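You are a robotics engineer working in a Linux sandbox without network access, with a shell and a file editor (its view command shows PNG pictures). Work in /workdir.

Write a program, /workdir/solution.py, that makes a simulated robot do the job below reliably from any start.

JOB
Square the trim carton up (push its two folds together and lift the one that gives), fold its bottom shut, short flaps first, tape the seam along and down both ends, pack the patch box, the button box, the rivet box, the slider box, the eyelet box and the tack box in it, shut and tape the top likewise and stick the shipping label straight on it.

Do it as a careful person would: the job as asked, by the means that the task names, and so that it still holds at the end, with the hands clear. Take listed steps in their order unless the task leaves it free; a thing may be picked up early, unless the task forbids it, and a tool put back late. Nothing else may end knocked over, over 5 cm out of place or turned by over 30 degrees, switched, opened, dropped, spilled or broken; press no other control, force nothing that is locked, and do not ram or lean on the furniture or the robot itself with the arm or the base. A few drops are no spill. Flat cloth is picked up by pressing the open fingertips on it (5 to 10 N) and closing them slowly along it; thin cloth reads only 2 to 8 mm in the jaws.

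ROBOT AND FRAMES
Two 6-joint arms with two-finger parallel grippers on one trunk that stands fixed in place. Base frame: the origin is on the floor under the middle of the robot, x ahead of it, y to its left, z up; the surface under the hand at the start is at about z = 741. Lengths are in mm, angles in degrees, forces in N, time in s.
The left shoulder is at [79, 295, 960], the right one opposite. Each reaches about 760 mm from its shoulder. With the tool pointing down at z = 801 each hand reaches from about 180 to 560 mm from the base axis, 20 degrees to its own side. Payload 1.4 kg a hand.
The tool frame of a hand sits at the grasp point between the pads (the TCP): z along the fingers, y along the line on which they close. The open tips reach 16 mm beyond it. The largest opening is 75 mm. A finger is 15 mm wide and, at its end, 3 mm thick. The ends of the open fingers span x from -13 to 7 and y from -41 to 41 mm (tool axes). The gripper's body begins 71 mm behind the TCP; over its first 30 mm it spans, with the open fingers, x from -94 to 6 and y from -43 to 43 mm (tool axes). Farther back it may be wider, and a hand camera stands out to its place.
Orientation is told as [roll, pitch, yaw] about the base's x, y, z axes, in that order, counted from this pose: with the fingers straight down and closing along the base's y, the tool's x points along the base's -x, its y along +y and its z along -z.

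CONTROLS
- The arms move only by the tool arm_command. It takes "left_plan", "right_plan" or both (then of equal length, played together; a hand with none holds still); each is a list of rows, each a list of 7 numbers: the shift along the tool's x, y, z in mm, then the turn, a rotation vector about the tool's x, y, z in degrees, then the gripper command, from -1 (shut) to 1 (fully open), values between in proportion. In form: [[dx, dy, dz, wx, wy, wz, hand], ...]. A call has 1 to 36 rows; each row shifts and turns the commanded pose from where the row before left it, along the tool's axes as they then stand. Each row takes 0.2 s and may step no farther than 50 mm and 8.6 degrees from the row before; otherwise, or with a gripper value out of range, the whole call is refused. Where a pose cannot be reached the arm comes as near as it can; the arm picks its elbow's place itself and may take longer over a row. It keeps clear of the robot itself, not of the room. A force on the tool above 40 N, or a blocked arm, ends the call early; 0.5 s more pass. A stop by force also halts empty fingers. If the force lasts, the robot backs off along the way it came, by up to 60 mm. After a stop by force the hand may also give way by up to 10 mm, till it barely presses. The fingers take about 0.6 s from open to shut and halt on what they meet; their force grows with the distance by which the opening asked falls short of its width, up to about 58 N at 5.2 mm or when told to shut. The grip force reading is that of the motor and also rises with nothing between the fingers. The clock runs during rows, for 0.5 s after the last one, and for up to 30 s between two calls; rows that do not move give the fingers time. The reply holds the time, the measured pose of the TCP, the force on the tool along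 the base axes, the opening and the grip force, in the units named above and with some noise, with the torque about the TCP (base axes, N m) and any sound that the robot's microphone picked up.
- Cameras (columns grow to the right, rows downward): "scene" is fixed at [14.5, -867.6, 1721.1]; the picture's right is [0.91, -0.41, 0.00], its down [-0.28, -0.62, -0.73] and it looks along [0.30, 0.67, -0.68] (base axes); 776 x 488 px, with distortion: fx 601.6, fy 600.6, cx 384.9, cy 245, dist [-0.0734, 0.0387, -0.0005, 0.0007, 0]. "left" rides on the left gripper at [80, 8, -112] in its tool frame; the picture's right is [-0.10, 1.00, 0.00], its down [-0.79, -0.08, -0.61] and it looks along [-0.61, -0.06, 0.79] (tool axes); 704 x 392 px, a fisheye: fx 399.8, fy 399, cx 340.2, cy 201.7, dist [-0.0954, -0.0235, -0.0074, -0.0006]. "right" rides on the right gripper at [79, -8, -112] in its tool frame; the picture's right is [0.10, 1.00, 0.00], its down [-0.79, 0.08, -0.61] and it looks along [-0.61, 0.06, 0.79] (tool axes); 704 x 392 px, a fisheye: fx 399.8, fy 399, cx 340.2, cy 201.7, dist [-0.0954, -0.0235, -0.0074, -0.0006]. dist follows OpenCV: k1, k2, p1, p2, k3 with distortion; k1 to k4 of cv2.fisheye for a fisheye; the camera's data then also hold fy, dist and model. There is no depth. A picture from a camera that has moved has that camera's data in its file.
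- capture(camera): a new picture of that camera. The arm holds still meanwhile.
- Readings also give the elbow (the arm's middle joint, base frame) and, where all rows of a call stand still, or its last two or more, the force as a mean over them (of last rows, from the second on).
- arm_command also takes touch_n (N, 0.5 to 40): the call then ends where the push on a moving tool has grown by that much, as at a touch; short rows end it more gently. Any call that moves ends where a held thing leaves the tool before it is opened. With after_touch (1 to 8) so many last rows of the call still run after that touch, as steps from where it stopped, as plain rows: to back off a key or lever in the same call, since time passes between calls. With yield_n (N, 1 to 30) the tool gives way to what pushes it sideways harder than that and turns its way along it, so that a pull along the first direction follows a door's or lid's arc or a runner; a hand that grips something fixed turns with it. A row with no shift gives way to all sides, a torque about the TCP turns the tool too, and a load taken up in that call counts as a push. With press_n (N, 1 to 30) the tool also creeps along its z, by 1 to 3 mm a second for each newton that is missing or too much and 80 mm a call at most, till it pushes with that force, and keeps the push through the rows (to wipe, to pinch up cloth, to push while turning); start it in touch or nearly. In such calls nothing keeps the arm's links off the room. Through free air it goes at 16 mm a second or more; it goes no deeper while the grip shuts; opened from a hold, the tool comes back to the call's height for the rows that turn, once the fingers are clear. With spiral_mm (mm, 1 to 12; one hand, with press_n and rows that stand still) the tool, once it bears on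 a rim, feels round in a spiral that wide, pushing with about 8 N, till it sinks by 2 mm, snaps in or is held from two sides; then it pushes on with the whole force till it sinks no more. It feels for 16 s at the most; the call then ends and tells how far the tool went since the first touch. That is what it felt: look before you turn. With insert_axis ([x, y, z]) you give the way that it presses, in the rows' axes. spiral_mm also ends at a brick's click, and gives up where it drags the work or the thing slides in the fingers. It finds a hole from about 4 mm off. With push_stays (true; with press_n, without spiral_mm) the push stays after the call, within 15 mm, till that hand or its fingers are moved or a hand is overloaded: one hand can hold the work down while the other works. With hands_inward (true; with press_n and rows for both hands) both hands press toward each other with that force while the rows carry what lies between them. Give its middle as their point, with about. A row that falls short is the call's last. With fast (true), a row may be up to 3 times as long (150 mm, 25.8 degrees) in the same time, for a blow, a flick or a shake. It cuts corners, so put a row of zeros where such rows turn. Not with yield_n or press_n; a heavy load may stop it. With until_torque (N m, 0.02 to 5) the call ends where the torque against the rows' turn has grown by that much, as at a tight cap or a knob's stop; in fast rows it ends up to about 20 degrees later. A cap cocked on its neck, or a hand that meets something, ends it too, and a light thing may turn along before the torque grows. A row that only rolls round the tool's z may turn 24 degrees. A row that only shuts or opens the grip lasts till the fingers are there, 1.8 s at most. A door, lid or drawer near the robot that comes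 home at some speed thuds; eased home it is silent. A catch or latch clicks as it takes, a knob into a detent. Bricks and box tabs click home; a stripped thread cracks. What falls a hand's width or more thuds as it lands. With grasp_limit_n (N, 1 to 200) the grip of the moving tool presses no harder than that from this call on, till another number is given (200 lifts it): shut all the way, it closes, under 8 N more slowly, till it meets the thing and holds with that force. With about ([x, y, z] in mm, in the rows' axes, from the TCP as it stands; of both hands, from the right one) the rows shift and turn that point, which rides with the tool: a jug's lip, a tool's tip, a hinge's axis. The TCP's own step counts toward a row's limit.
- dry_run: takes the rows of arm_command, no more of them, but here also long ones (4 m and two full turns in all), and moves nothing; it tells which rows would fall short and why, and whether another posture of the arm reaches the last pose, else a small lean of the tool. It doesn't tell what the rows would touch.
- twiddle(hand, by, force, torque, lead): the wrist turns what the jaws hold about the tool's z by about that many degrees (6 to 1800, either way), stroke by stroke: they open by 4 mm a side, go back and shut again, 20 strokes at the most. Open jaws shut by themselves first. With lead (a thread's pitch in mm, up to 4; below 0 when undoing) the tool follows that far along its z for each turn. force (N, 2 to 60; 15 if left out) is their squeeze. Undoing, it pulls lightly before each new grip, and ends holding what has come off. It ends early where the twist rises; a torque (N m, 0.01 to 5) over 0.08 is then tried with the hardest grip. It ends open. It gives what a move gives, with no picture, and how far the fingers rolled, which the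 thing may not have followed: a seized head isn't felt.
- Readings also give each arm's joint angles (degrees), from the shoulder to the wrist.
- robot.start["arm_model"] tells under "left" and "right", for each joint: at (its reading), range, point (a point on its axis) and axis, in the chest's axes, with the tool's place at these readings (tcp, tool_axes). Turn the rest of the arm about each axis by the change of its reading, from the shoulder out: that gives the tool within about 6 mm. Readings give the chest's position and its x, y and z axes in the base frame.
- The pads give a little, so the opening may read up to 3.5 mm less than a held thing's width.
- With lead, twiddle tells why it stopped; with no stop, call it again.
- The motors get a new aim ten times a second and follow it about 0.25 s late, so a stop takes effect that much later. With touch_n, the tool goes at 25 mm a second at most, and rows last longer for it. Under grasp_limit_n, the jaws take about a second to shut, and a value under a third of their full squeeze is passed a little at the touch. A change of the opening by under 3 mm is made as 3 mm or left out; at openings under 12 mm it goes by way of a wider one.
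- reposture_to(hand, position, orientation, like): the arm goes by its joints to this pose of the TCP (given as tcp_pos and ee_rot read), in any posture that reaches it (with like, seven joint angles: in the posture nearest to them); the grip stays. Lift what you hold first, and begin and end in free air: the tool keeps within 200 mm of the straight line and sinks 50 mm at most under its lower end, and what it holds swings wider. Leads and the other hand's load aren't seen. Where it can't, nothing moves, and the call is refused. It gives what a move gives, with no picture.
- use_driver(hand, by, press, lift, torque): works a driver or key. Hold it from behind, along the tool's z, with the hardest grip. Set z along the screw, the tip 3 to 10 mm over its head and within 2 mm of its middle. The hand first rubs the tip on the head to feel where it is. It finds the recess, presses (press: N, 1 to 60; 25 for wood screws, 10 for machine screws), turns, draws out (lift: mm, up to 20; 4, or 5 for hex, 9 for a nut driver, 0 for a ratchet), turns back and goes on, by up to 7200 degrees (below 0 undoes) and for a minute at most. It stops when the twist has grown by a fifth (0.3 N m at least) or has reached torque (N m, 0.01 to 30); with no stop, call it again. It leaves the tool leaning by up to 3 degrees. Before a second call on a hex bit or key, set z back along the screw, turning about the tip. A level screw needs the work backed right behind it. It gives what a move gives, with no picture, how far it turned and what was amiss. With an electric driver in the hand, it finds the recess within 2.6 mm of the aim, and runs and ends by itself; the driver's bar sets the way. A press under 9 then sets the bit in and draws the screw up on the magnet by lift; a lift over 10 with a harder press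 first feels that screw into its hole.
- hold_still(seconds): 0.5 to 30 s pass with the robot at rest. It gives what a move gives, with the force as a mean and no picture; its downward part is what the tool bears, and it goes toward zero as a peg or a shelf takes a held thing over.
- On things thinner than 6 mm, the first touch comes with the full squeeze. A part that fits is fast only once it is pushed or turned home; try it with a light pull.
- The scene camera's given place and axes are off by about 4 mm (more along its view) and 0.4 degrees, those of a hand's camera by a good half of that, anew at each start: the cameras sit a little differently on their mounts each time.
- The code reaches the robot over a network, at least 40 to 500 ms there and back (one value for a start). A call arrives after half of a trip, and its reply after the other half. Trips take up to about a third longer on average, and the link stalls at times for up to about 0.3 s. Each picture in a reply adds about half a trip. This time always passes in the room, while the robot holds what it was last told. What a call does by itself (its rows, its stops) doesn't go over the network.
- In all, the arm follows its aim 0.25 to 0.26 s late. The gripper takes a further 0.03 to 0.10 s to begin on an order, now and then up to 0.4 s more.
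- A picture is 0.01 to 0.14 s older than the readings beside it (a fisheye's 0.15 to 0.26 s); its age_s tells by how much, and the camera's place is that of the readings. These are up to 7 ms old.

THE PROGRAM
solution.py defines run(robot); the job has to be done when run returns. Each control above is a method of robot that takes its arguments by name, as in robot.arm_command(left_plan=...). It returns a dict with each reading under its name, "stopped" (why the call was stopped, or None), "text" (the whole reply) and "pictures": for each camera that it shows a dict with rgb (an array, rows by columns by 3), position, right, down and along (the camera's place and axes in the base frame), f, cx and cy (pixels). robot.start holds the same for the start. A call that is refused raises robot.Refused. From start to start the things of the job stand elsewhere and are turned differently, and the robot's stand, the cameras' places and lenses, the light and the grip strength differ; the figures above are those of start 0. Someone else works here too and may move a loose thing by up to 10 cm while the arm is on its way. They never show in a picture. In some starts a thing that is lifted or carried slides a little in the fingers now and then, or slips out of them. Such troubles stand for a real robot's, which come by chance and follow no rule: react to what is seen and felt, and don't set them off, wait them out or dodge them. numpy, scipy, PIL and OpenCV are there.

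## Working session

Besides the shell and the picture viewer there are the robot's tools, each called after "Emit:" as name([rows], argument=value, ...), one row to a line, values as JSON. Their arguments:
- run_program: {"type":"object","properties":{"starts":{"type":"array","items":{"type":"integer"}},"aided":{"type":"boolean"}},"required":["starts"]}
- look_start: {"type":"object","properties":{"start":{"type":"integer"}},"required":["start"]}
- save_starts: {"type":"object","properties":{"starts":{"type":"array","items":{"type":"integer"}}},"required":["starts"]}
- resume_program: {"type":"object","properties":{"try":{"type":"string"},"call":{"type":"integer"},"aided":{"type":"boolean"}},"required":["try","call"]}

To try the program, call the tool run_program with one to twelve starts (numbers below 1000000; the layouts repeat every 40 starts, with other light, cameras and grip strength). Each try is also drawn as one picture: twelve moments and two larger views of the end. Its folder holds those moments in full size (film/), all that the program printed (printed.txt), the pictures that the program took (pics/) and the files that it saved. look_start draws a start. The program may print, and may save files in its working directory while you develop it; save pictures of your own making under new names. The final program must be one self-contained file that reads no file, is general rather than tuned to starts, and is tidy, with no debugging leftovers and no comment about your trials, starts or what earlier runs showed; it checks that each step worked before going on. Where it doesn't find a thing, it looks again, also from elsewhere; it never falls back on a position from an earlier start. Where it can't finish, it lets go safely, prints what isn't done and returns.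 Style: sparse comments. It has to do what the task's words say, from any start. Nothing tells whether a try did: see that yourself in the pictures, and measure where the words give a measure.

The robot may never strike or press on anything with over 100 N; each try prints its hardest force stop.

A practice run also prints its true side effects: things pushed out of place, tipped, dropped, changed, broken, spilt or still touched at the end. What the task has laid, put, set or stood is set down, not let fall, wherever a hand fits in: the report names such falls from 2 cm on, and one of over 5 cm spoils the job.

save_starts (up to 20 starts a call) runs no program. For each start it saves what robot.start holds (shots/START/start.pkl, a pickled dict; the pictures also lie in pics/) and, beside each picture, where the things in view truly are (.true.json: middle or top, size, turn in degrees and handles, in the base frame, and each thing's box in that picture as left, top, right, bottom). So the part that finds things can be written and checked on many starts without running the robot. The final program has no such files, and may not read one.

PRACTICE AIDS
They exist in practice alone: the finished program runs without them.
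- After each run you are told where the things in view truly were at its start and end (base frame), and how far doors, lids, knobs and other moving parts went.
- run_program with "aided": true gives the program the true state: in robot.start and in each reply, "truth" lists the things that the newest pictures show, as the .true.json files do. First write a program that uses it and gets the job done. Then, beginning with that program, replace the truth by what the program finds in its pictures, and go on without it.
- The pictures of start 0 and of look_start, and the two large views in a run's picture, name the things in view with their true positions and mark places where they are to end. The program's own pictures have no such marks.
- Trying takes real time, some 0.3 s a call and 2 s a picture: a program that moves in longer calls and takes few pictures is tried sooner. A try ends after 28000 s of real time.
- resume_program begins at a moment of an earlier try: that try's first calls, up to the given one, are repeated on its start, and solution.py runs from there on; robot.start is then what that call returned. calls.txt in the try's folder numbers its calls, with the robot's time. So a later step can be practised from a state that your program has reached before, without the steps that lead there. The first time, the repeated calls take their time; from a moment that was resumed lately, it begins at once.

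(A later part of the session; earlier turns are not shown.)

View /workdir/tmp/m.png

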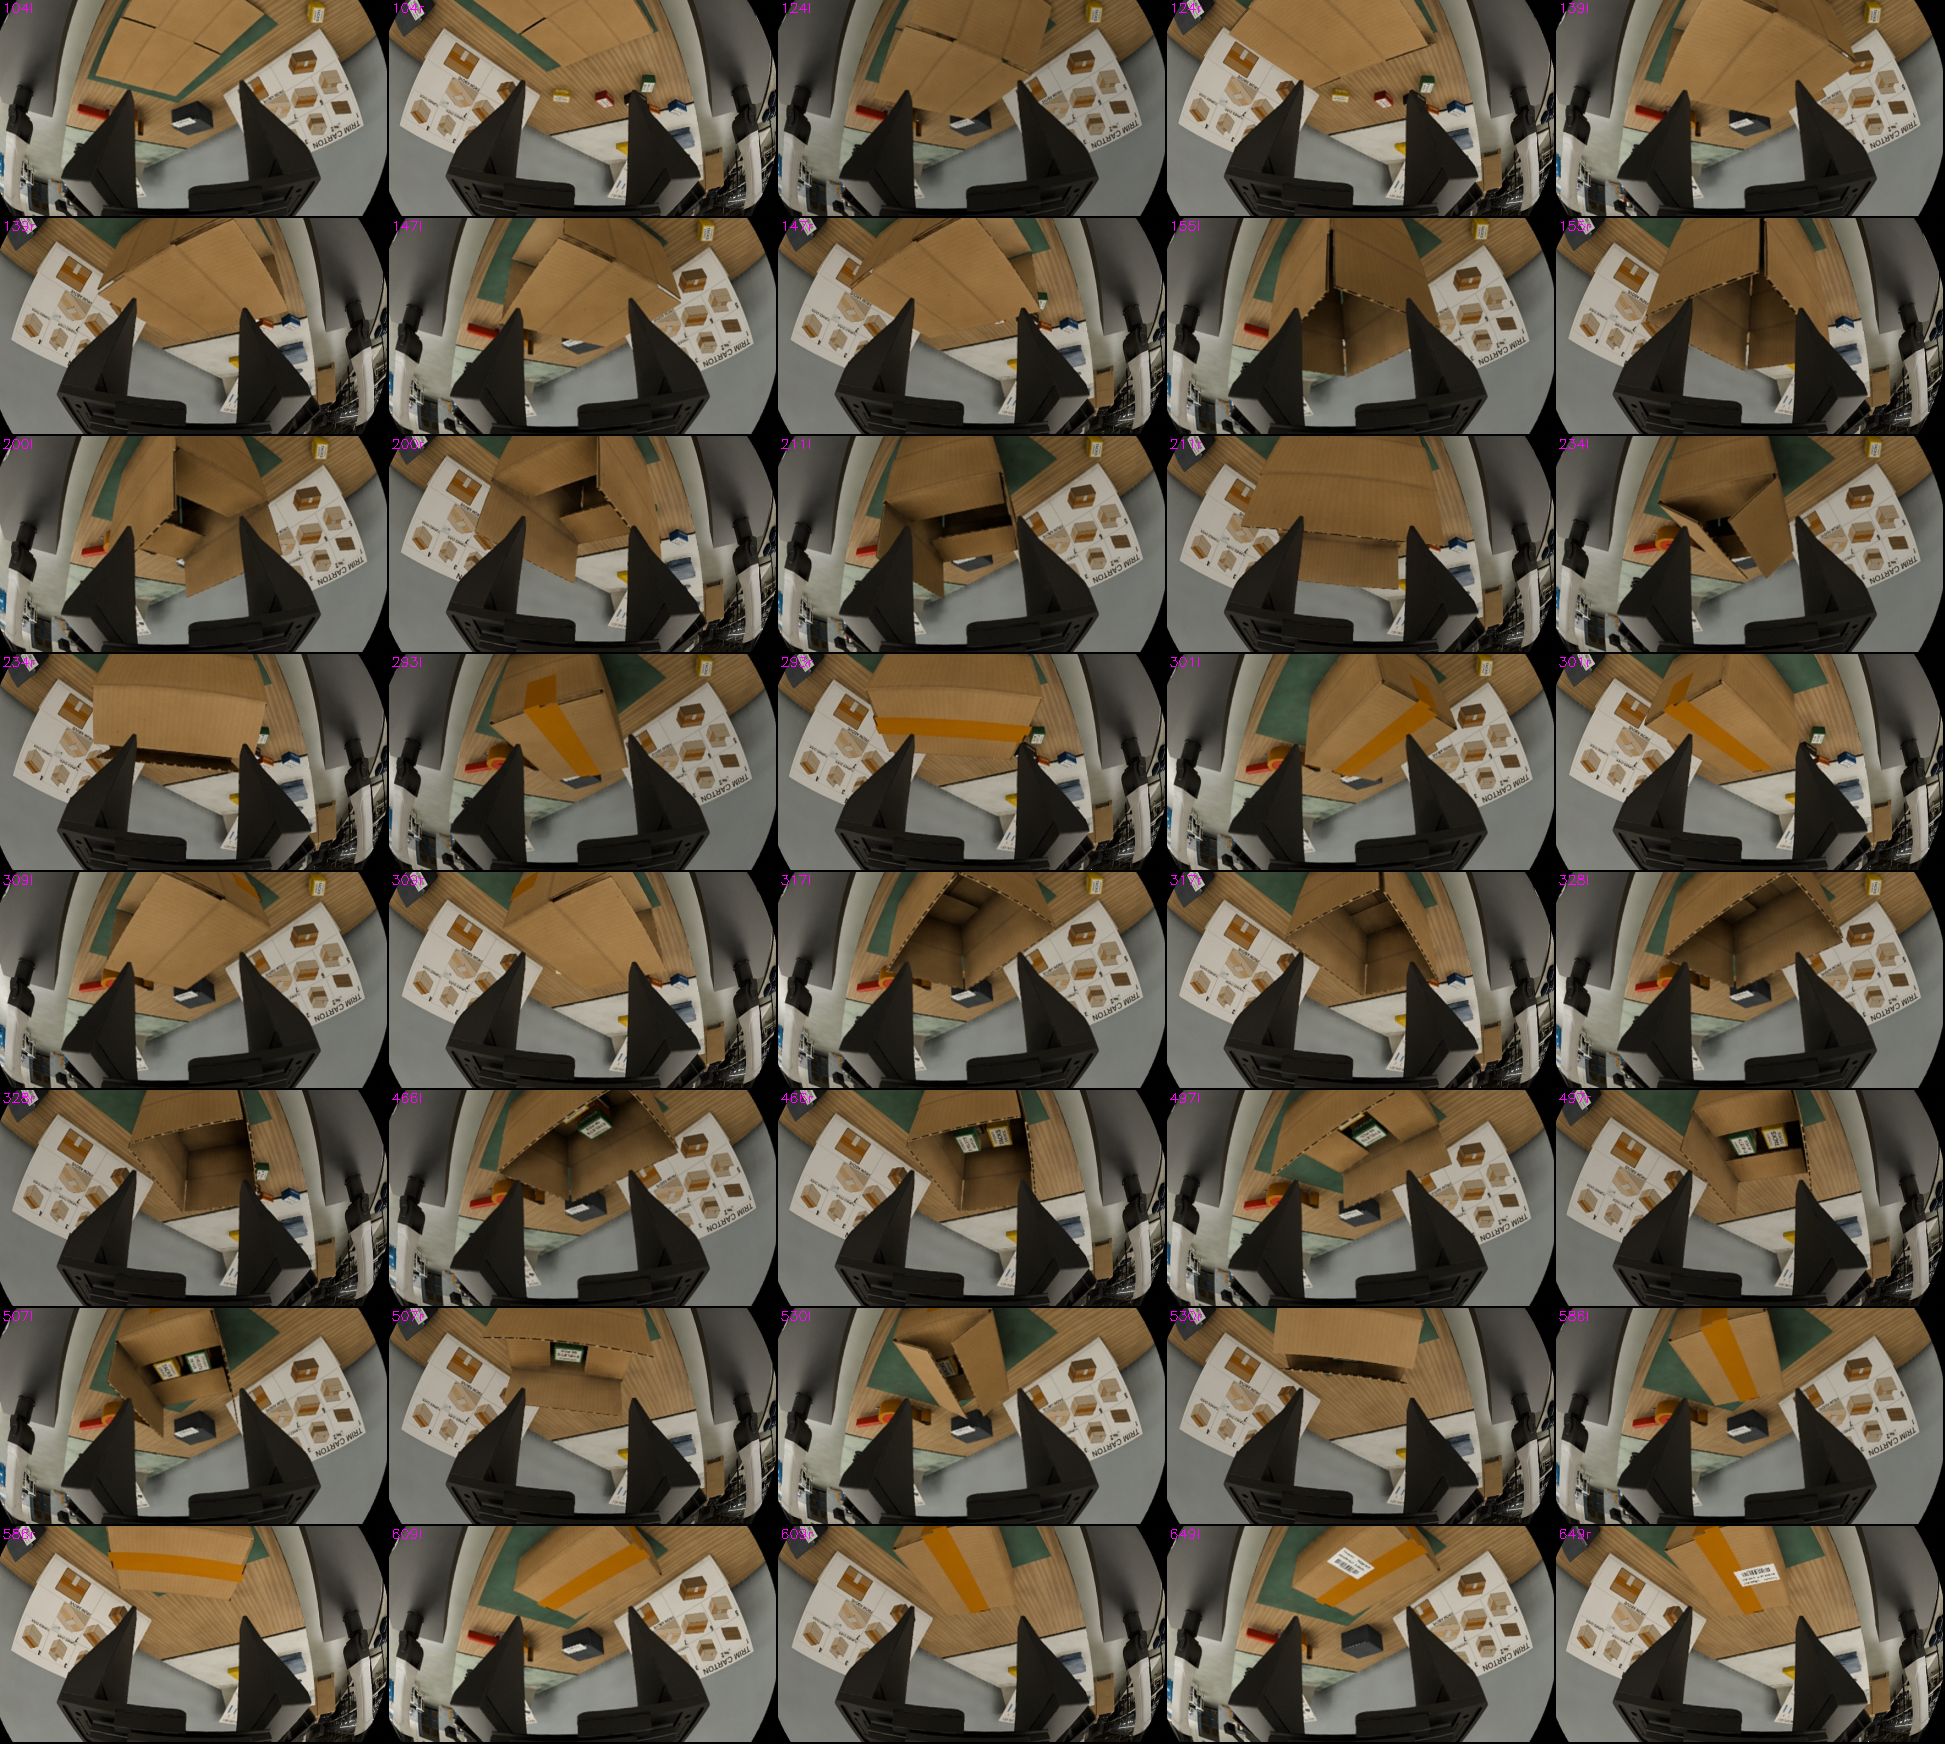

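```bash
cd /workdir/tmp; cat >> lib.py <<'E'
_d=open('/workdir/devlib.py').read()
exec(_d[_d.index('def true_carton'):_d.index('LAYOUT = ')])
def cartons(pat='*'):
    return sorted(glob.glob('/workdir/runs/%s/see_*_carton.pkl'%pat))
def name(f): return f.split('/')[-2].replace('_start',':')+':'+f.split('see_')[1][:3]
def path(n,kind):
    a,b,c=n.split(':'); return '/workdir/runs/%s_start%s/see_%s_%s.pkl'%(a,b,c,kind)
E
cat > v2.py <<'E'
from lib import *
ims=[]
for n in sys.argv[1:]:
    k,vs,(g,)=load(path(n,'carton')); C=true_carton(seen(vs),g); print(show(C),C.err)
    for v in vs:
        im=cv2.resize(v.rgb[:300,90:620],None,fx=1.8,fy=1.8,interpolation=cv2.INTER_CUBIC)
        for c,R,h in C.panels():
            for i in (1,-1):
                for j in (1,-1):
                    u=(v.project(c+R@(h*V(i,j,0)))-(90,0)+.5)*1.8-.5; cv2.circle(im,tuple(np.round(u*8).astype(int).tolist()),12,(0,255,255),-1,cv2.LINE_AA,3)
        ims.append(im)
save('m.png',ims,2,0.8)
E
python3 v2.py 081:0:104 081:0:139 081:0:200
```

```text
C 407,-86,748 yaw 1 up 0,-100,0 sh 2 fl 0,0,0,0|0,0,0,0 6.91927410841678
C 401,25,830 yaw 3 up 0,-100,0 sh 87 fl 0,0,0,0|0,0,0,0 1.8331810173991678
C 377,-12,877 yaw -1 up 0,0,100 sh 88 fl -1,101,0,101|0,1,0,0 1.3407216372433264
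```

View /workdir/tmp/m.png

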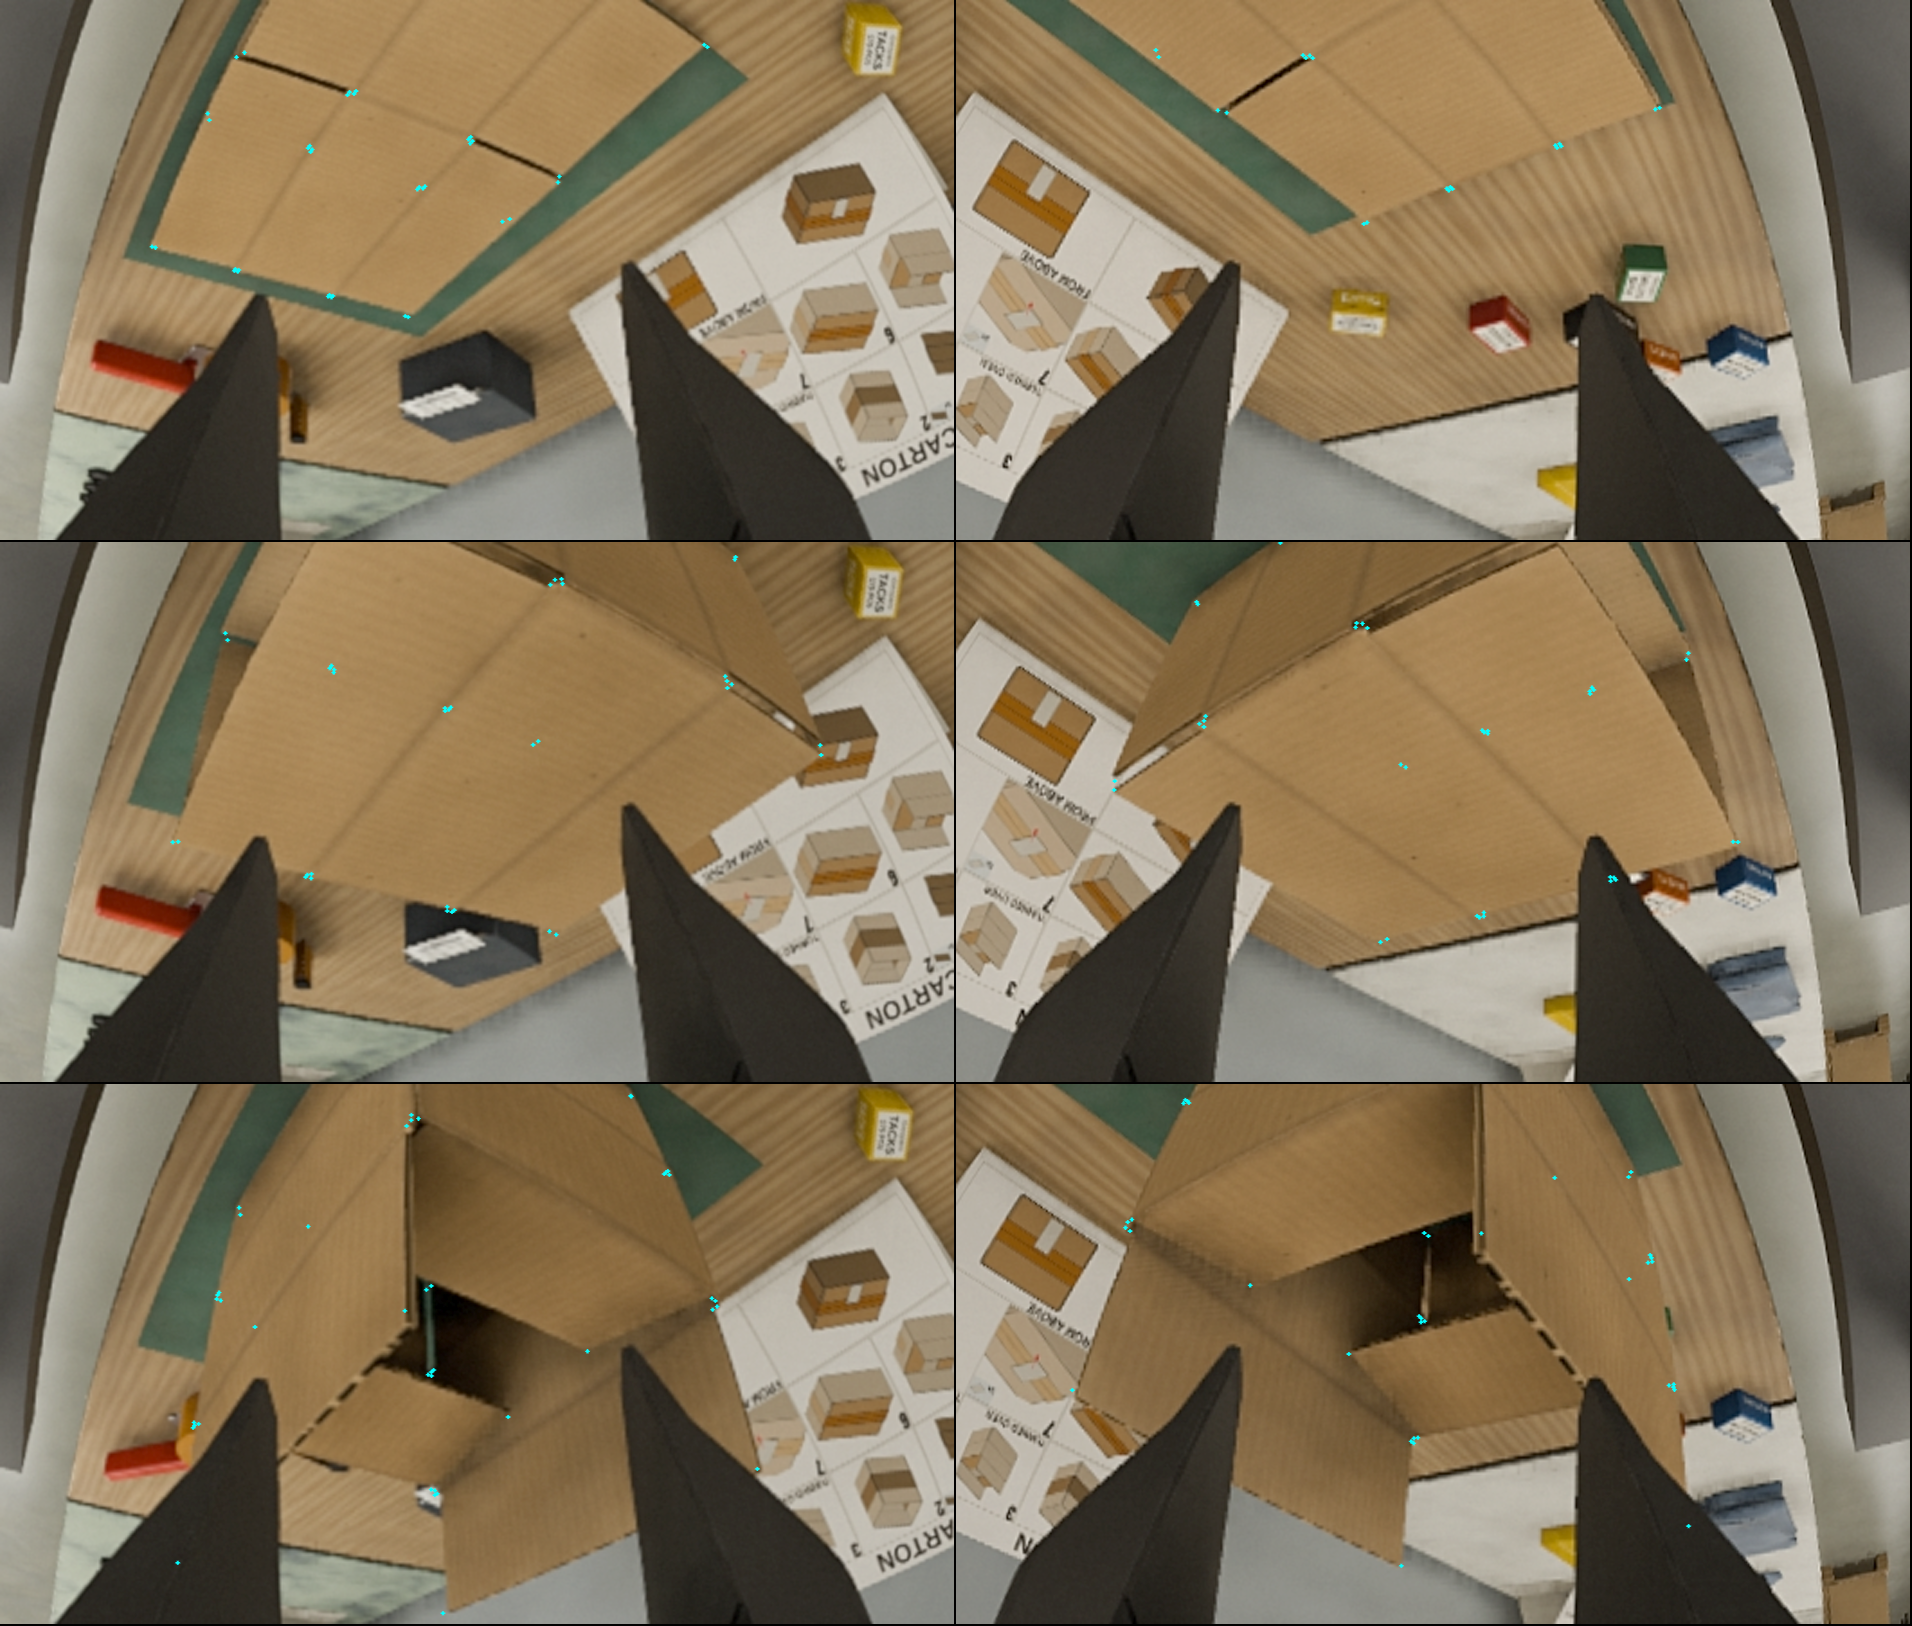

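```bash
cd /workdir/tmp; cat > v3.py <<'E'
from lib import *
kind=sys.argv[1]; n=int(sys.argv[2]); cols=int(sys.argv[3]); sc=float(sys.argv[4])
fs=sorted(glob.glob('/workdir/runs/%s/see_*_%s.pkl'%(sys.argv[5] if len(sys.argv)>5 else '081*',kind)))
ims=[]
for f in [fs[i] for i in np.linspace(0,len(fs)-1,n).astype(int)]:
    k,vs,a=load(f); v=vs[0]
    im=cv2.resize(v.rgb[:310,120:580],None,fx=sc,fy=sc,interpolation=cv2.INTER_AREA)
    cv2.putText(im,name(f),(2,im.shape[0]-4),0,0.45,(255,0,255),1); ims.append(im)
save(sys.argv[6] if len(sys.argv)>6 else 'm.png',ims,cols)
E
python3 v3.py box 30 6 0.7; python3 v3.py gun 12 4 1 '081*' m2.png
```

```text
(no output)
```

View /workdir/tmp/m.png

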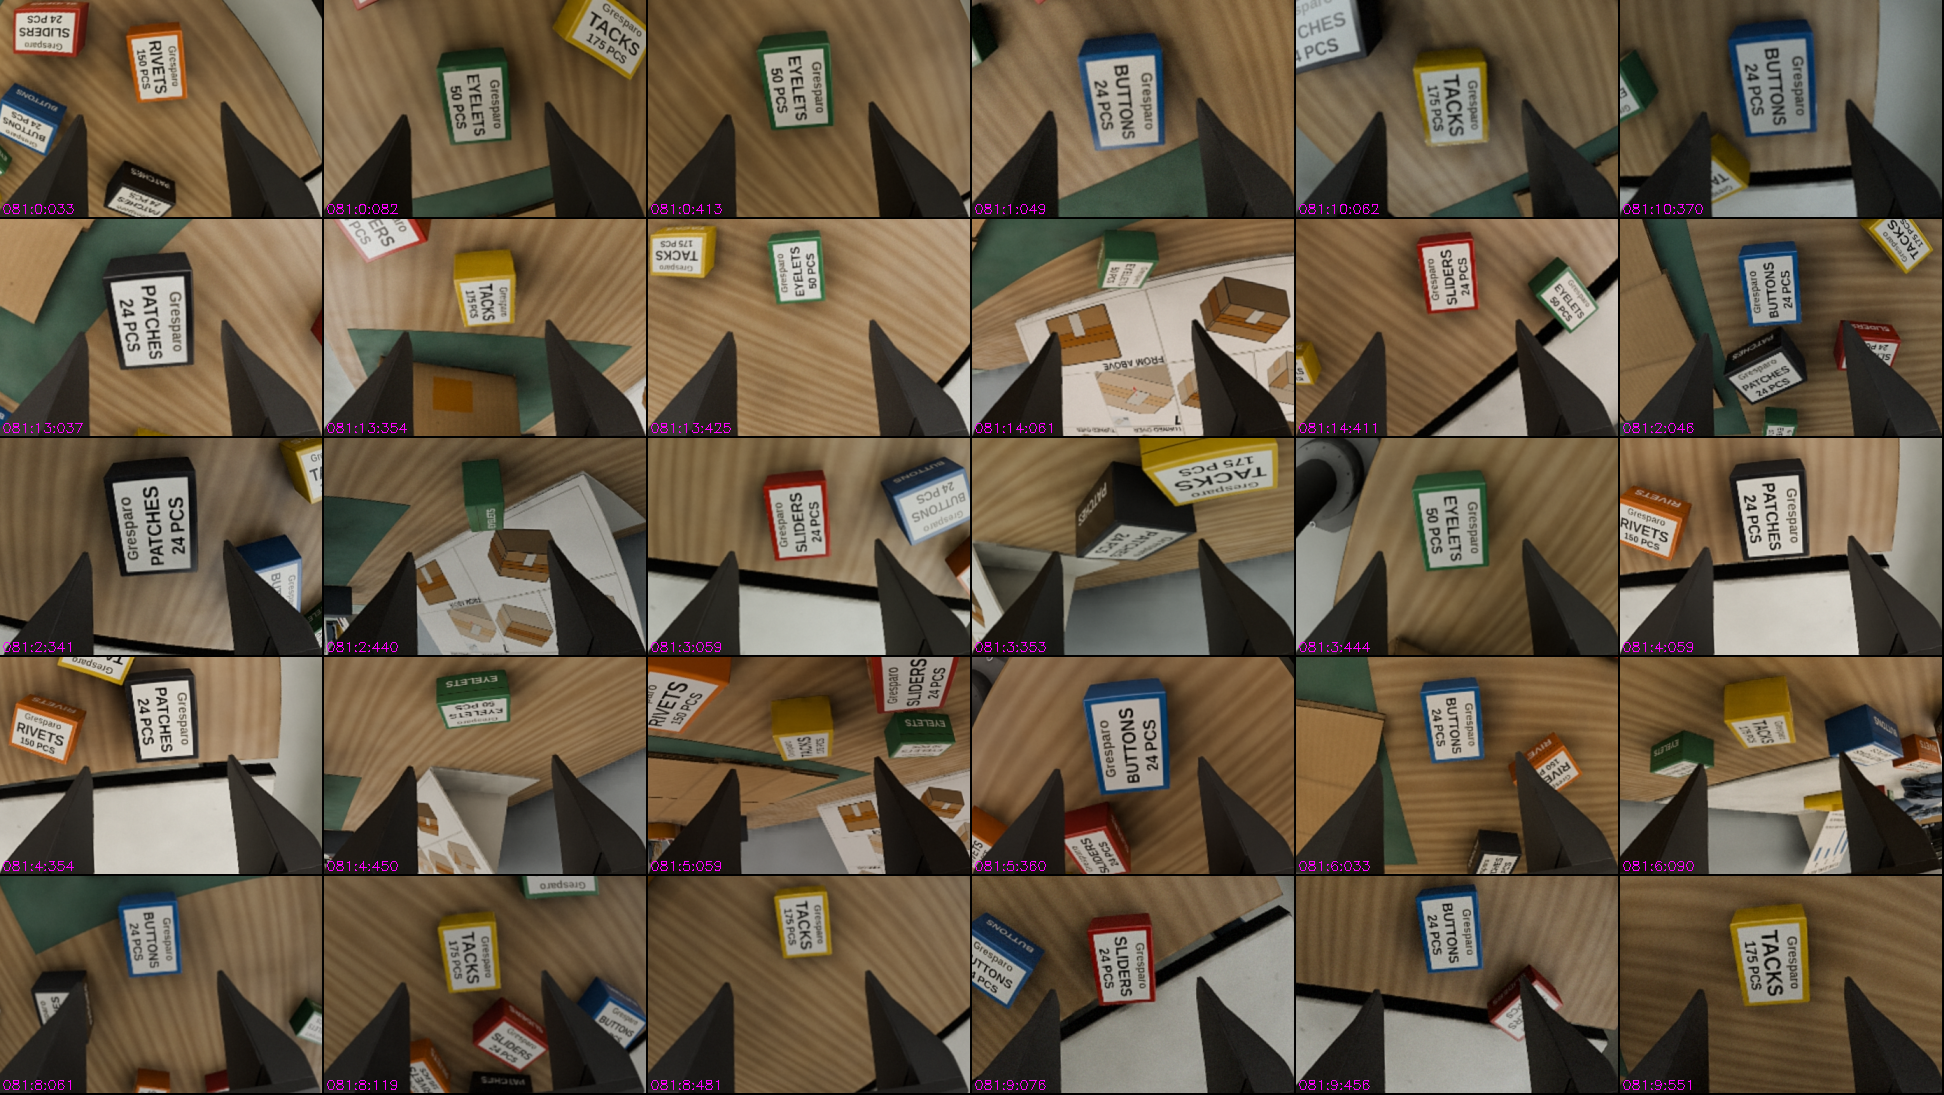

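View /workdir/tmp/m2.png

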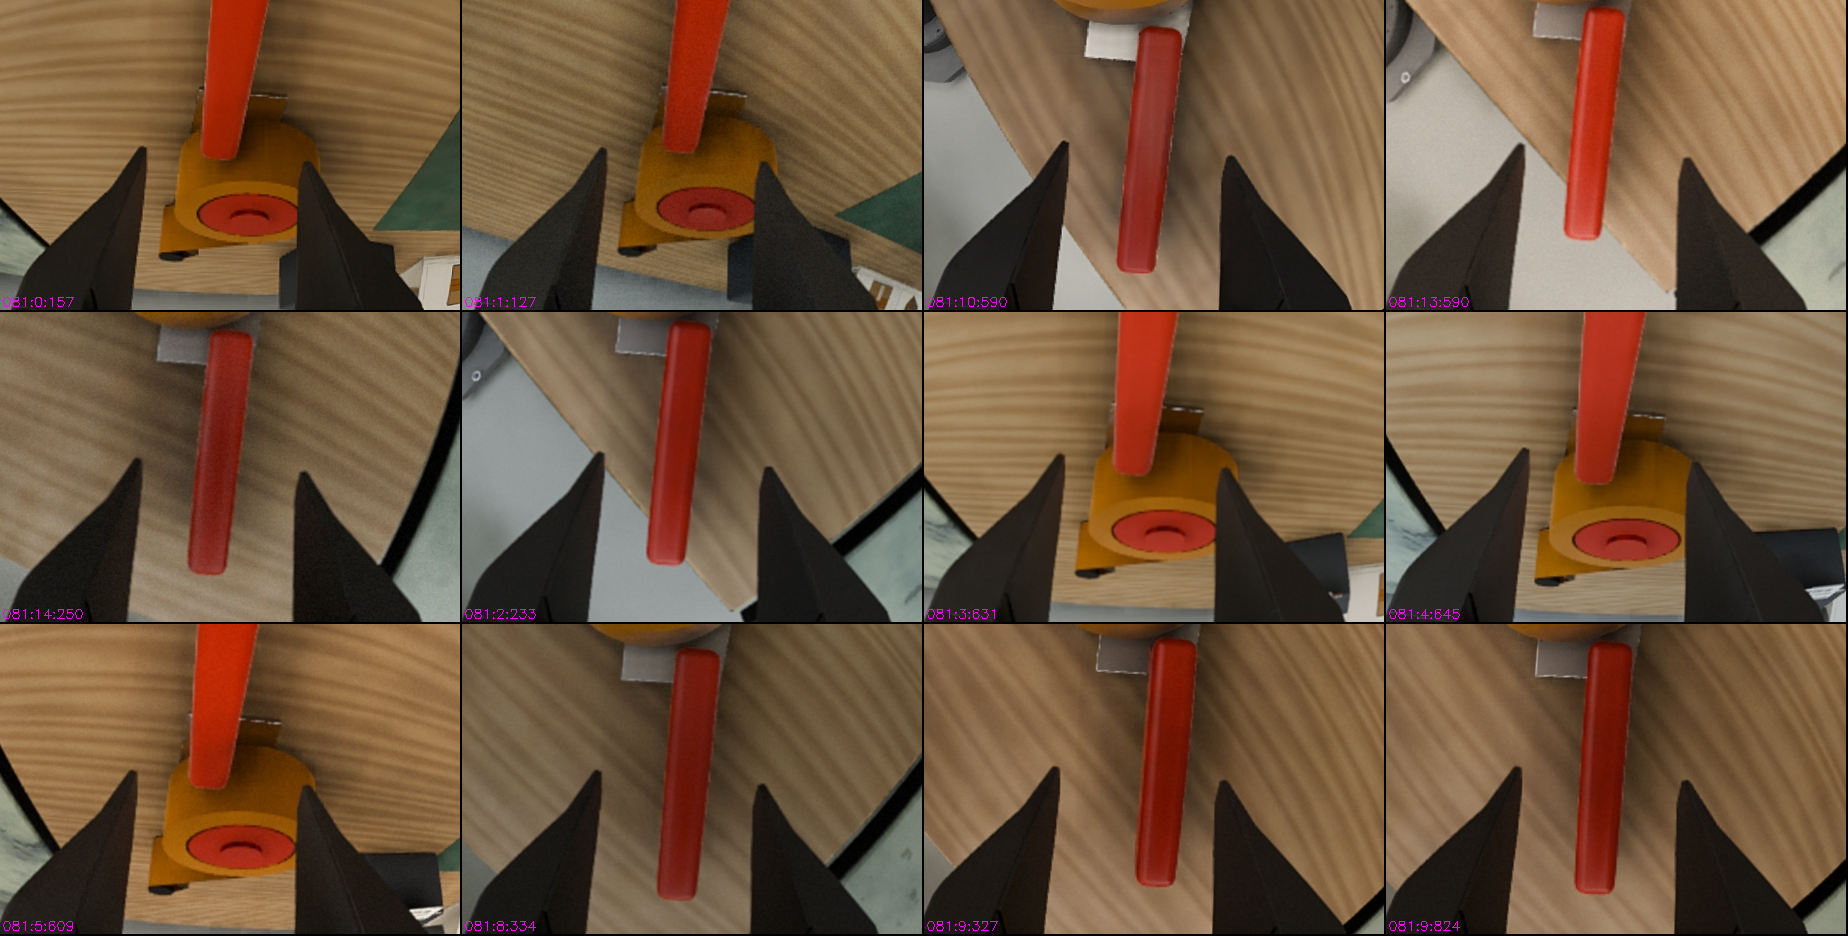

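```bash
cd /workdir/tmp; cat > c1.py <<'E'
from lib import *
WOOD=V(150,113,72)
def balance(views):
    px=np.vstack([v.rgb[::4,::4][finger_mask(v)[::4,::4]>0] for v in views]).astype(float)+1
    h,s,val=cv2.cvtColor((px/255).astype(np.float32)[None],cv2.COLOR_RGB2HSV)[0].T
    return np.median(px[(h>18)&(h<48)&(s>.28)&(s<.72)&(val>.2)],0)
G={}
for f in sorted(glob.glob('/workdir/runs/*/see_*survey.pkl')):
    _,vs,_=load(f); run=f.split('/')[-2]; st=int(run.split('start')[1])
    if st in G: continue
    G[st]={s:balance([v for v in vs if v.side==s]) for s in SIDES}
    print(st,*[(I(g),np.round(g[0]/g[1],2),np.round(g[2]/g[1],2)) for g in G[st].values()])
pickle.dump(G,open('wb.pkl','wb'))
S={}
def add(k,v,P,st):
    uv=v.project(P); ok=(uv>2).all(1)&(uv<(v.w-3,v.h-3)).all(1)&((P-v.p)@v.R[:,2]>0); u=uv[ok].round().astype(int); u=u[finger_mask(v)[u[:,1],u[:,0]]>0]
    if len(u)>3: S.setdefault(k,[]).append(np.median(v.rgb[u[:,1],u[:,0]],0)*WOOD/G[st][v.side])
g=np.array([(a,b) for a in np.linspace(-.7,.7,5) for b in np.linspace(-.6,.3,4)])
for f in sorted(glob.glob('/workdir/runs/*/see_*_box.pkl')):
    _,(v,),(n,guess)=load(f); st=int(f.split('/')[-2].split('start')[1]); t=v.truth.get(n)
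    if not t or t['tilt']>3 or st not in G: continue
    c,R,h=box_at(n,*t['centre'][:2],t['yaw'])
    for ax in (0,1):
        for sg in (1,-1):
            m=c+R[:,ax]*sg*h[ax]
            if unit(v.p-m)@R[:,ax]*sg>.25: add(n+' side',v,m+g[:,:1]*R[:,1-ax]*h[1-ax]+g[:,1:]*EZ*h[2],st)
    add(n+' rim',v,np.array([c+R@V(a*h[0],sg*(h[1]-2),h[2]) for a in np.linspace(-.8,.8,8) for sg in (1,-1)]),st)
    add('label',v,np.array([c+R@V(a*h[0],sg*(h[1]*.75),h[2]) for a in np.linspace(-.7,.7,8) for sg in (1,-1)]),st)
for f in sorted(glob.glob('/workdir/runs/*/see_*_gun.pkl')):
    _,(v,),_=load(f); st=int(f.split('/')[-2].split('start')[1]); t=v.truth.get('red tape gun')
    if not t or st not in G: continue
    R=rz(t['yaw']); o=V(*t['handles'][0])+R@V(65,0,0)
    add('handle',v,o+np.array([(x,0,10) for x in range(-110,-10,8)])@R.T,st)
    add('hub',v,o+np.array([(61+22*cos(a),32+22*sin(a),29) for a in range(0,360,20)])@R.T,st)
    add('roll',v,o+np.array([(61+47*cos(a),32+47*sin(a),24) for a in range(0,360,20)])@R.T,st)
    add('wood',v,o+np.array([(x,-60,-28) for x in range(-60,40,8)])@R.T,st)
for s,f in surveys().items():
    _,vs,_=load(f); T=seen(vs)
    for v in vs:
        if 'shipping label' in v.truth:
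            t=T['shipping label']; R=rz(wrap(t["yaw"] + 90, 180) + 180); c=V(*t['centre'])
            add('feeder',v,c+np.array([(x,y,-2) for x in (-50,-70,-90) for y in (-30,0,30)])@R.T,s)
        if 'trim carton' in v.truth: add('card',v,V(*T['trim carton']['centre'])+np.array([(x,y,5) for x in (-20,0,20) for y in (-30,0,30)]),s)
for k in sorted(S):
    a=cv2.cvtColor((np.array(S[k])/255).astype(np.float32)[None],cv2.COLOR_RGB2HSV)[0]; a[:,0]=wrap(a[:,0]-100)+100; a[:,1:]*=100
    print('%-18s %4d'%(k,len(a)),' | '.join(I(np.percentile(a[:,i],(1,10,50,90,99))) for i in range(3)))
E
python3 c1.py
```

```text
0 ('132,103,63', np.float64(1.28), np.float64(0.61)) ('136,104,62', np.float64(1.31), np.float64(0.6))
3 ('138,115,78', np.float64(1.2), np.float64(0.68)) ('151,121,81', np.float64(1.25), np.float64(0.67))
1 ('135,106,70', np.float64(1.27), np.float64(0.66)) ('156,128,86', np.float64(1.22), np.float64(0.67))
18 ('117,94,62', np.float64(1.24), np.float64(0.66)) ('107,83,52', np.float64(1.29), np.float64(0.63))
2 ('126,102,69', np.float64(1.24), np.float64(0.68)) ('128,104,73', np.float64(1.23), np.float64(0.7))
5 ('127,94,58', np.float64(1.35), np.float64(0.62)) ('149,111,68', np.float64(1.34), np.float64(0.61))
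7 ('150,118,78', np.float64(1.27), np.float64(0.66)) ('140,106,71', np.float64(1.32), np.float64(0.67))
10 ('109,91,63', np.float64(1.2), np.float64(0.69)) ('132,103,68', np.float64(1.28), np.float64(0.66))
12 ('133,104,70', np.float64(1.28), np.float64(0.67)) ('152,116,78', np.float64(1.31), np.float64(0.67))
14 ('133,102,67', np.float64(1.3), np.float64(0.66)) ('120,96,65', np.float64(1.25), np.float64(0.68))
9 ('114,89,56', np.float64(1.28), np.float64(0.63)) ('127,95,59', np.float64(1.34), np.float64(0.62))
13 ('166,134,96', np.float64(1.24), np.float64(0.72)) ('180,140,97', np.float64(1.29), np.float64(0.69))
4 ('153,122,86', np.float64(1.25), np.float64(0.7)) ('140,117,85', np.float64(1.2), np.float64(0.73))
6 ('137,103,62', np.float64(1.33), np.float64(0.6)) ('120,90,53', np.float64(1.33), np.float64(0.59))
8 ('114,91,61', np.float64(1.25), np.float64(0.67)) ('111,89,58', np.float64(1.25), np.float64(0.65))
button box rim       98 7,177,208,215,234 | 4,18,67,90,93 | 29,37,44,51,65
button box side      45 201,208,211,214,229 | 17,59,65,78,90 | 14,17,24,32,33
card                143 30,31,31,32,33 | 52,53,55,57,57 | 54,60,64,70,73
eyelet box rim      105 33,39,118,131,134 | 17,27,45,54,58 | 26,31,37,52,65
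eyelet box side      82 66,72,108,124,134 | 38,41,46,53,57 | 14,17,23,28,31
feeder              123 33,45,172,225,250 | 1,2,5,10,13 | 20,22,25,29,37
handle              148 6,8,10,12,12 | 76,88,94,98,99 | 46,53,61,71,75
hub                  77 6,6,8,9,10 | 78,80,84,90,91 | 48,54,59,63,66
label               536 -2,18,33,79,220 | 3,7,18,46,71 | 32,50,76,88,94
patch box rim        69 -5,16,31,39,93 | 4,12,20,42,59 | 6,8,15,55,77
patch box side       40 18,22,29,38,41 | 16,19,27,49,60 | 4,6,9,13,22
rivet box rim        91 23,25,26,28,36 | 18,53,92,97,99 | 55,58,70,78,82
rivet box side       48 22,23,24,25,26 | 81,93,97,99,99 | 28,29,49,59,61
roll                 78 17,27,31,34,35 | 79,82,89,96,97 | 50,53,58,63,66
slider box rim       70 3,4,6,16,21 | 47,61,95,98,99 | 41,46,54,62,67
slider box side      38 4,6,7,8,9 | 80,82,85,87,89 | 17,29,35,44,48
tack box rim        103 26,31,42,45,46 | 11,21,77,95,98 | 48,58,70,79,84
tack box side        93 39,41,42,43,44 | 93,97,100,100,100 | 24,41,52,60,66
wood                148 30,30,31,32,34 | 49,50,52,54,56 | 44,47,53,60,65
```

```bash
cd /workdir; cat > src/d_see.py <<'E'


# ---------------------------------------------------------------- seeing

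WOOD = V(150, 113, 72)
BINS = 12
# Hue, saturation and value ranges, in pictures that are balanced on the table's wood.
PAINTS = {"card": ((23, 39), (0.38, 2), (0, 2)), "wood": ((23, 39), (0.36, 0.68), (0.22, 2)), "tape": ((28, 38), (0.76, 2), (0.2, 2)),
          "white": ((-99, 399), (-1, 0.3), (0.5, 2)), "grey": ((-99, 399), (-1, 0.3), (0, 0.42)), "black": ((-99, 399), (-1, 0.7), (-1, 0.21)),
          "red": ((-15, 16), (0.5, 2), (0.1, 2)), "orange": ((18, 29), (0.74, 2), (0.15, 2)), "yellow": ((37, 54), (0.7, 2), (0.15, 2)),
          "green": ((62, 142), (0.33, 2), (0.08, 0.7)), "blue": ((192, 240), (0.42, 2), (0.08, 2))}
LAYER = {name: BINS + i for i, name in enumerate(PAINTS)}
BOX_PAINT = dict(zip(BOXES, ("black", "blue", "orange", "red", "green", "yellow")))


def hsv(rgb):
    h, s, v = np.moveaxis(cv2.cvtColor(np.float32(rgb / 255), cv2.COLOR_RGB2HSV), -1, 0)
    return (h + 40) % 360 - 40, s, v


def white_balance(views):
    pixels = np.vstack([view.rgb[::4, ::4][finger_mask(view)[::4, ::4] > 0] for view in views])
    h, s, v = hsv(pixels[None])
    return WOOD / np.median(pixels[((h > 18) & (h < 48) & (s > 0.28) & (s < 0.72) & (v > 0.2))[0]], 0)


def blur(image, sigma):
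    return cv2.GaussianBlur(image, (0, 0), sigma)


def edge_maps(rgb):
    """For each direction, how much a step or a dark line stands out from the texture around it."""
    light = blur(np.log(np.float32(rgb) + 14), 0.9)
    gy, gx = np.gradient(light, axis=(0, 1))
    (yy, _), (xy, xx) = map(np.gradient, np.gradient(blur(light.mean(2), 1.3)))
    y, x = np.mgrid[-7:8, -7:8]
    for angle in np.arange(BINS) * 180 / BINS:
        c, s = cos(angle), sin(angle)
        line = np.exp(-(x * c + y * s) ** 2 / 32 - (y * c - x * s) ** 2 / 0.4)
        line = np.float32(line / line.sum())
        step = cv2.filter2D(gy * c - gx * s, -1, line)
        ridge = cv2.filter2D(xx * s * s - 2 * xy * s * c + yy * c * c, -1, line)
        response = np.maximum(np.sqrt((step * step) @ np.full(3, 1 / 3, np.float32)), 3 * ridge)
        yield response / (response + 0.006 + 1.5 * cv2.blur(np.minimum(response, 0.03), (21, 21)))


def atlases(view):
    """A picture's edge and colour maps, one below the other, coarse and fine; 128 stands for no evidence."""
    rgb = view.rgb * view.gain
    clear = cv2.erode(finger_mask(view), np.ones((3, 3)), borderValue=0)
    for *centre, radius in view.robot:
        ahead = (centre - view.p) @ view.R[:, 2]
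        if ahead > radius:
            cv2.circle(clear, view.project(centre).astype(int).tolist(), int(1.2 * view.f[0] * radius / norm(centre - view.p)), 0, -1)
    coarse, fine = [], []
    for edges in edge_maps(rgb):
        spread = blur(cv2.dilate(edges, np.ones((5, 5))), 2)
        coarse.append(2 * (spread - cv2.blur(spread, (31, 31))))
        fine.append(2 * (blur(edges, 0.8) - cv2.blur(edges, (21, 21))))
    channels = hsv(blur(rgb, 0.7))
    for ranges in PAINTS.values():
        within = [np.minimum(x - low, high - x) / soft for x, (low, high), soft in zip(channels, ranges, (3, 0.07, 0.05))]
        fine.append(np.clip(np.min(within, 0), -1, 1))
        coarse.append(blur(fine[-1], 2))
    return [np.uint8(128 + 127 * np.clip(np.array(maps), -1, 1) * clear).reshape(-1, view.w) for maps in (coarse, fine)]


def evidence(view, level, local, layers):
    """What a picture's maps hold, from -1 to 1, at points given in the camera's frame."""
    if not hasattr(view, "maps"):
        view.maps = atlases(view)
    u, v = np.moveaxis(view.local(local).astype(np.float32), -1, 0)
    v = np.where((v >= 0) & (v <= view.h - 1) & (local[..., 2] > 0), v + np.float32(layers * view.h), np.float32(-9))
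    return (cv2.remap(view.maps[level], u, v, cv2.INTER_LINEAR, borderValue=128) - np.float32(128)) / 127


def hidden(eye, points, sheets):
    """Which points lie behind one of some flat rectangles."""
    centre, R, half = (np.array(a) for a in zip(*sheets))
    start, ends = np.einsum("bi,bij->bj", eye - centre, R)[:, None], (points - centre[:, None]) @ R
    share = start[..., 2:] / (start[..., 2:] - ends[..., 2:] + 1e-9)
    inside = (np.abs(start + (ends - start) * share)[..., :2] < half[:, None, :2] + 1).all(2)
    return (inside & (start[..., 2] * ends[..., 2] < 0) & (np.abs(ends[..., 2]) > 1)).any(0)


def faces(box):
    centre, R, half = box
    return [block(centre + R[:, i] * half[i] * way, np.roll(half, 2 - i) * V(1, 1, 0), np.roll(R, 2 - i, 1)) for i in range(3) for way in (1, -1)]


class Shape:
    """What a thing should look like: points on its edges, points of a known paint, and the sheets that hide them."""

    def __init__(self, centre, spacing, sheets=()):
        self.centre, self.spacing, self.sheets, self.rows = V(*centre), spacing, list(sheets), []

    def row(self, length):
        n = max(1, round(length / self.spacing))
        return (np.arange(n) + 0.5) / n * 2 - 1

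    def dots(self, points, paint, weight=1.0, along=V(0, 0, 0)):
        self.rows.append(np.column_stack([points, np.tile([*along, LAYER.get(paint, -1), weight], (len(points), 1))]))

    def outline(self, sheet, weight=1.0):
        centre, R, half = sheet
        for i, way in itertools.product((0, 1), (1, -1)):
            self.dots(centre + R[:, i] * half[i] * way + np.outer(self.row(2 * half[1 - i]), R[:, 1 - i] * half[1 - i]), None, weight, R[:, 1 - i])

    def fill(self, sheet, paint, weight=1.0, wider=1.5):
        centre, R, half = sheet
        grid = np.array(list(itertools.product(*(self.row(2 * h / wider) * h for h in half[:2]))))
        self.dots(centre + grid @ R[:, :2].T, paint, weight)

    def probes(self, view):
        """The points that a picture can show, with the map to look each up in, and its weight."""
        rows = np.vstack(self.rows)
        rows = rows[~hidden(view.p, rows[:, :3], self.sheets)] if self.sheets else rows
        du, dv = (view.project(rows[:, :3] + rows[:, 3:6]) - view.project(rows[:, :3])).T
        return rows[:, :3], np.where(rows[:, 6] < 0, np.round(np.arctan2(dv, du) / math.pi * BINS) % BINS, rows[:, 6]), rows[:, 7]

    def scores(self, views, level=1, shifts=np.zeros((1, 3)), turns=(0,)):
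        """The evidence for the shape, turned about the upright (rows) and shifted (columns)."""
        total = np.zeros((len(turns), len(shifts)))
        for view in views:
            points, layers, weights = self.probes(view)
            moves = np.float32(shifts @ view.R)[:, None]
            for k, angle in enumerate(turns if len(points) else ()):
                local = np.float32(((points - self.centre) @ rz(angle).T + self.centre - view.p) @ view.R)
                total[k] += evidence(view, level, local + moves, layers) @ weights
        return total


def square(reach, step):
    steps = np.arange(-(reach // step), reach // step + 1) * step
    return np.array([(x, y, 0) for x in steps for y in steps], float)


def rough_fits(shape, views, shifts, turns, count):
    """The best few local peaks of the coarse evidence, as (score, (x, y, turn))."""
    scores = shape.scores(views, 0, shifts, turns)
    best, peaks = scores.max(0), []
    for _ in range(count):
        k = best.argmax()
        peaks.append((best[k], V(*shifts[k, :2], turns[scores[:, k].argmax()])))
        best = np.where(np.linalg.norm(shifts - shifts[k], axis=1) < 12, -np.inf, best)
    return peaks
E
cd tmp; cat >> lib.py <<'E'
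WB=pickle.load(open('/workdir/tmp/wb.pkl','rb')) if os.path.exists('/workdir/tmp/wb.pkl') else {}
_load=load
def load(f):
    k,vs,a=_load(f); st=int(f.split('/')[-2].split('start')[1])
    for v in vs:
        if not hasattr(v,'gain'): v.gain=WOOD/WB.get(st,WB[0])[getattr(v,'side','left')]
        if not hasattr(v,'robot'): v.robot=np.zeros((0,4))
    return k,vs,a
E
cat > v4.py <<'E'
from lib import *
import time
ims=[]
for n in sys.argv[1:]:
    k,vs,(g,)=load(path(n,'carton'))
    v=vs[1]; t=time.time(); A=atlases(v); print(time.time()-t)
    for l in (1,0):
        a=A[l].reshape(-1,v.h,v.w); ims.append(np.clip((a[:BINS].max(0)-128.)*2,0,255))
    ims.append(A[1].reshape(-1,v.h,v.w)[LAYER['card']])
save('m.png',ims,3)
E
python3 v4.py 081:0:104 081:0:139 081:0:200 081:0:586
```

```text
0.60384202003479
0.5609588623046875
0.5416922569274902
0.5431208610534668
```

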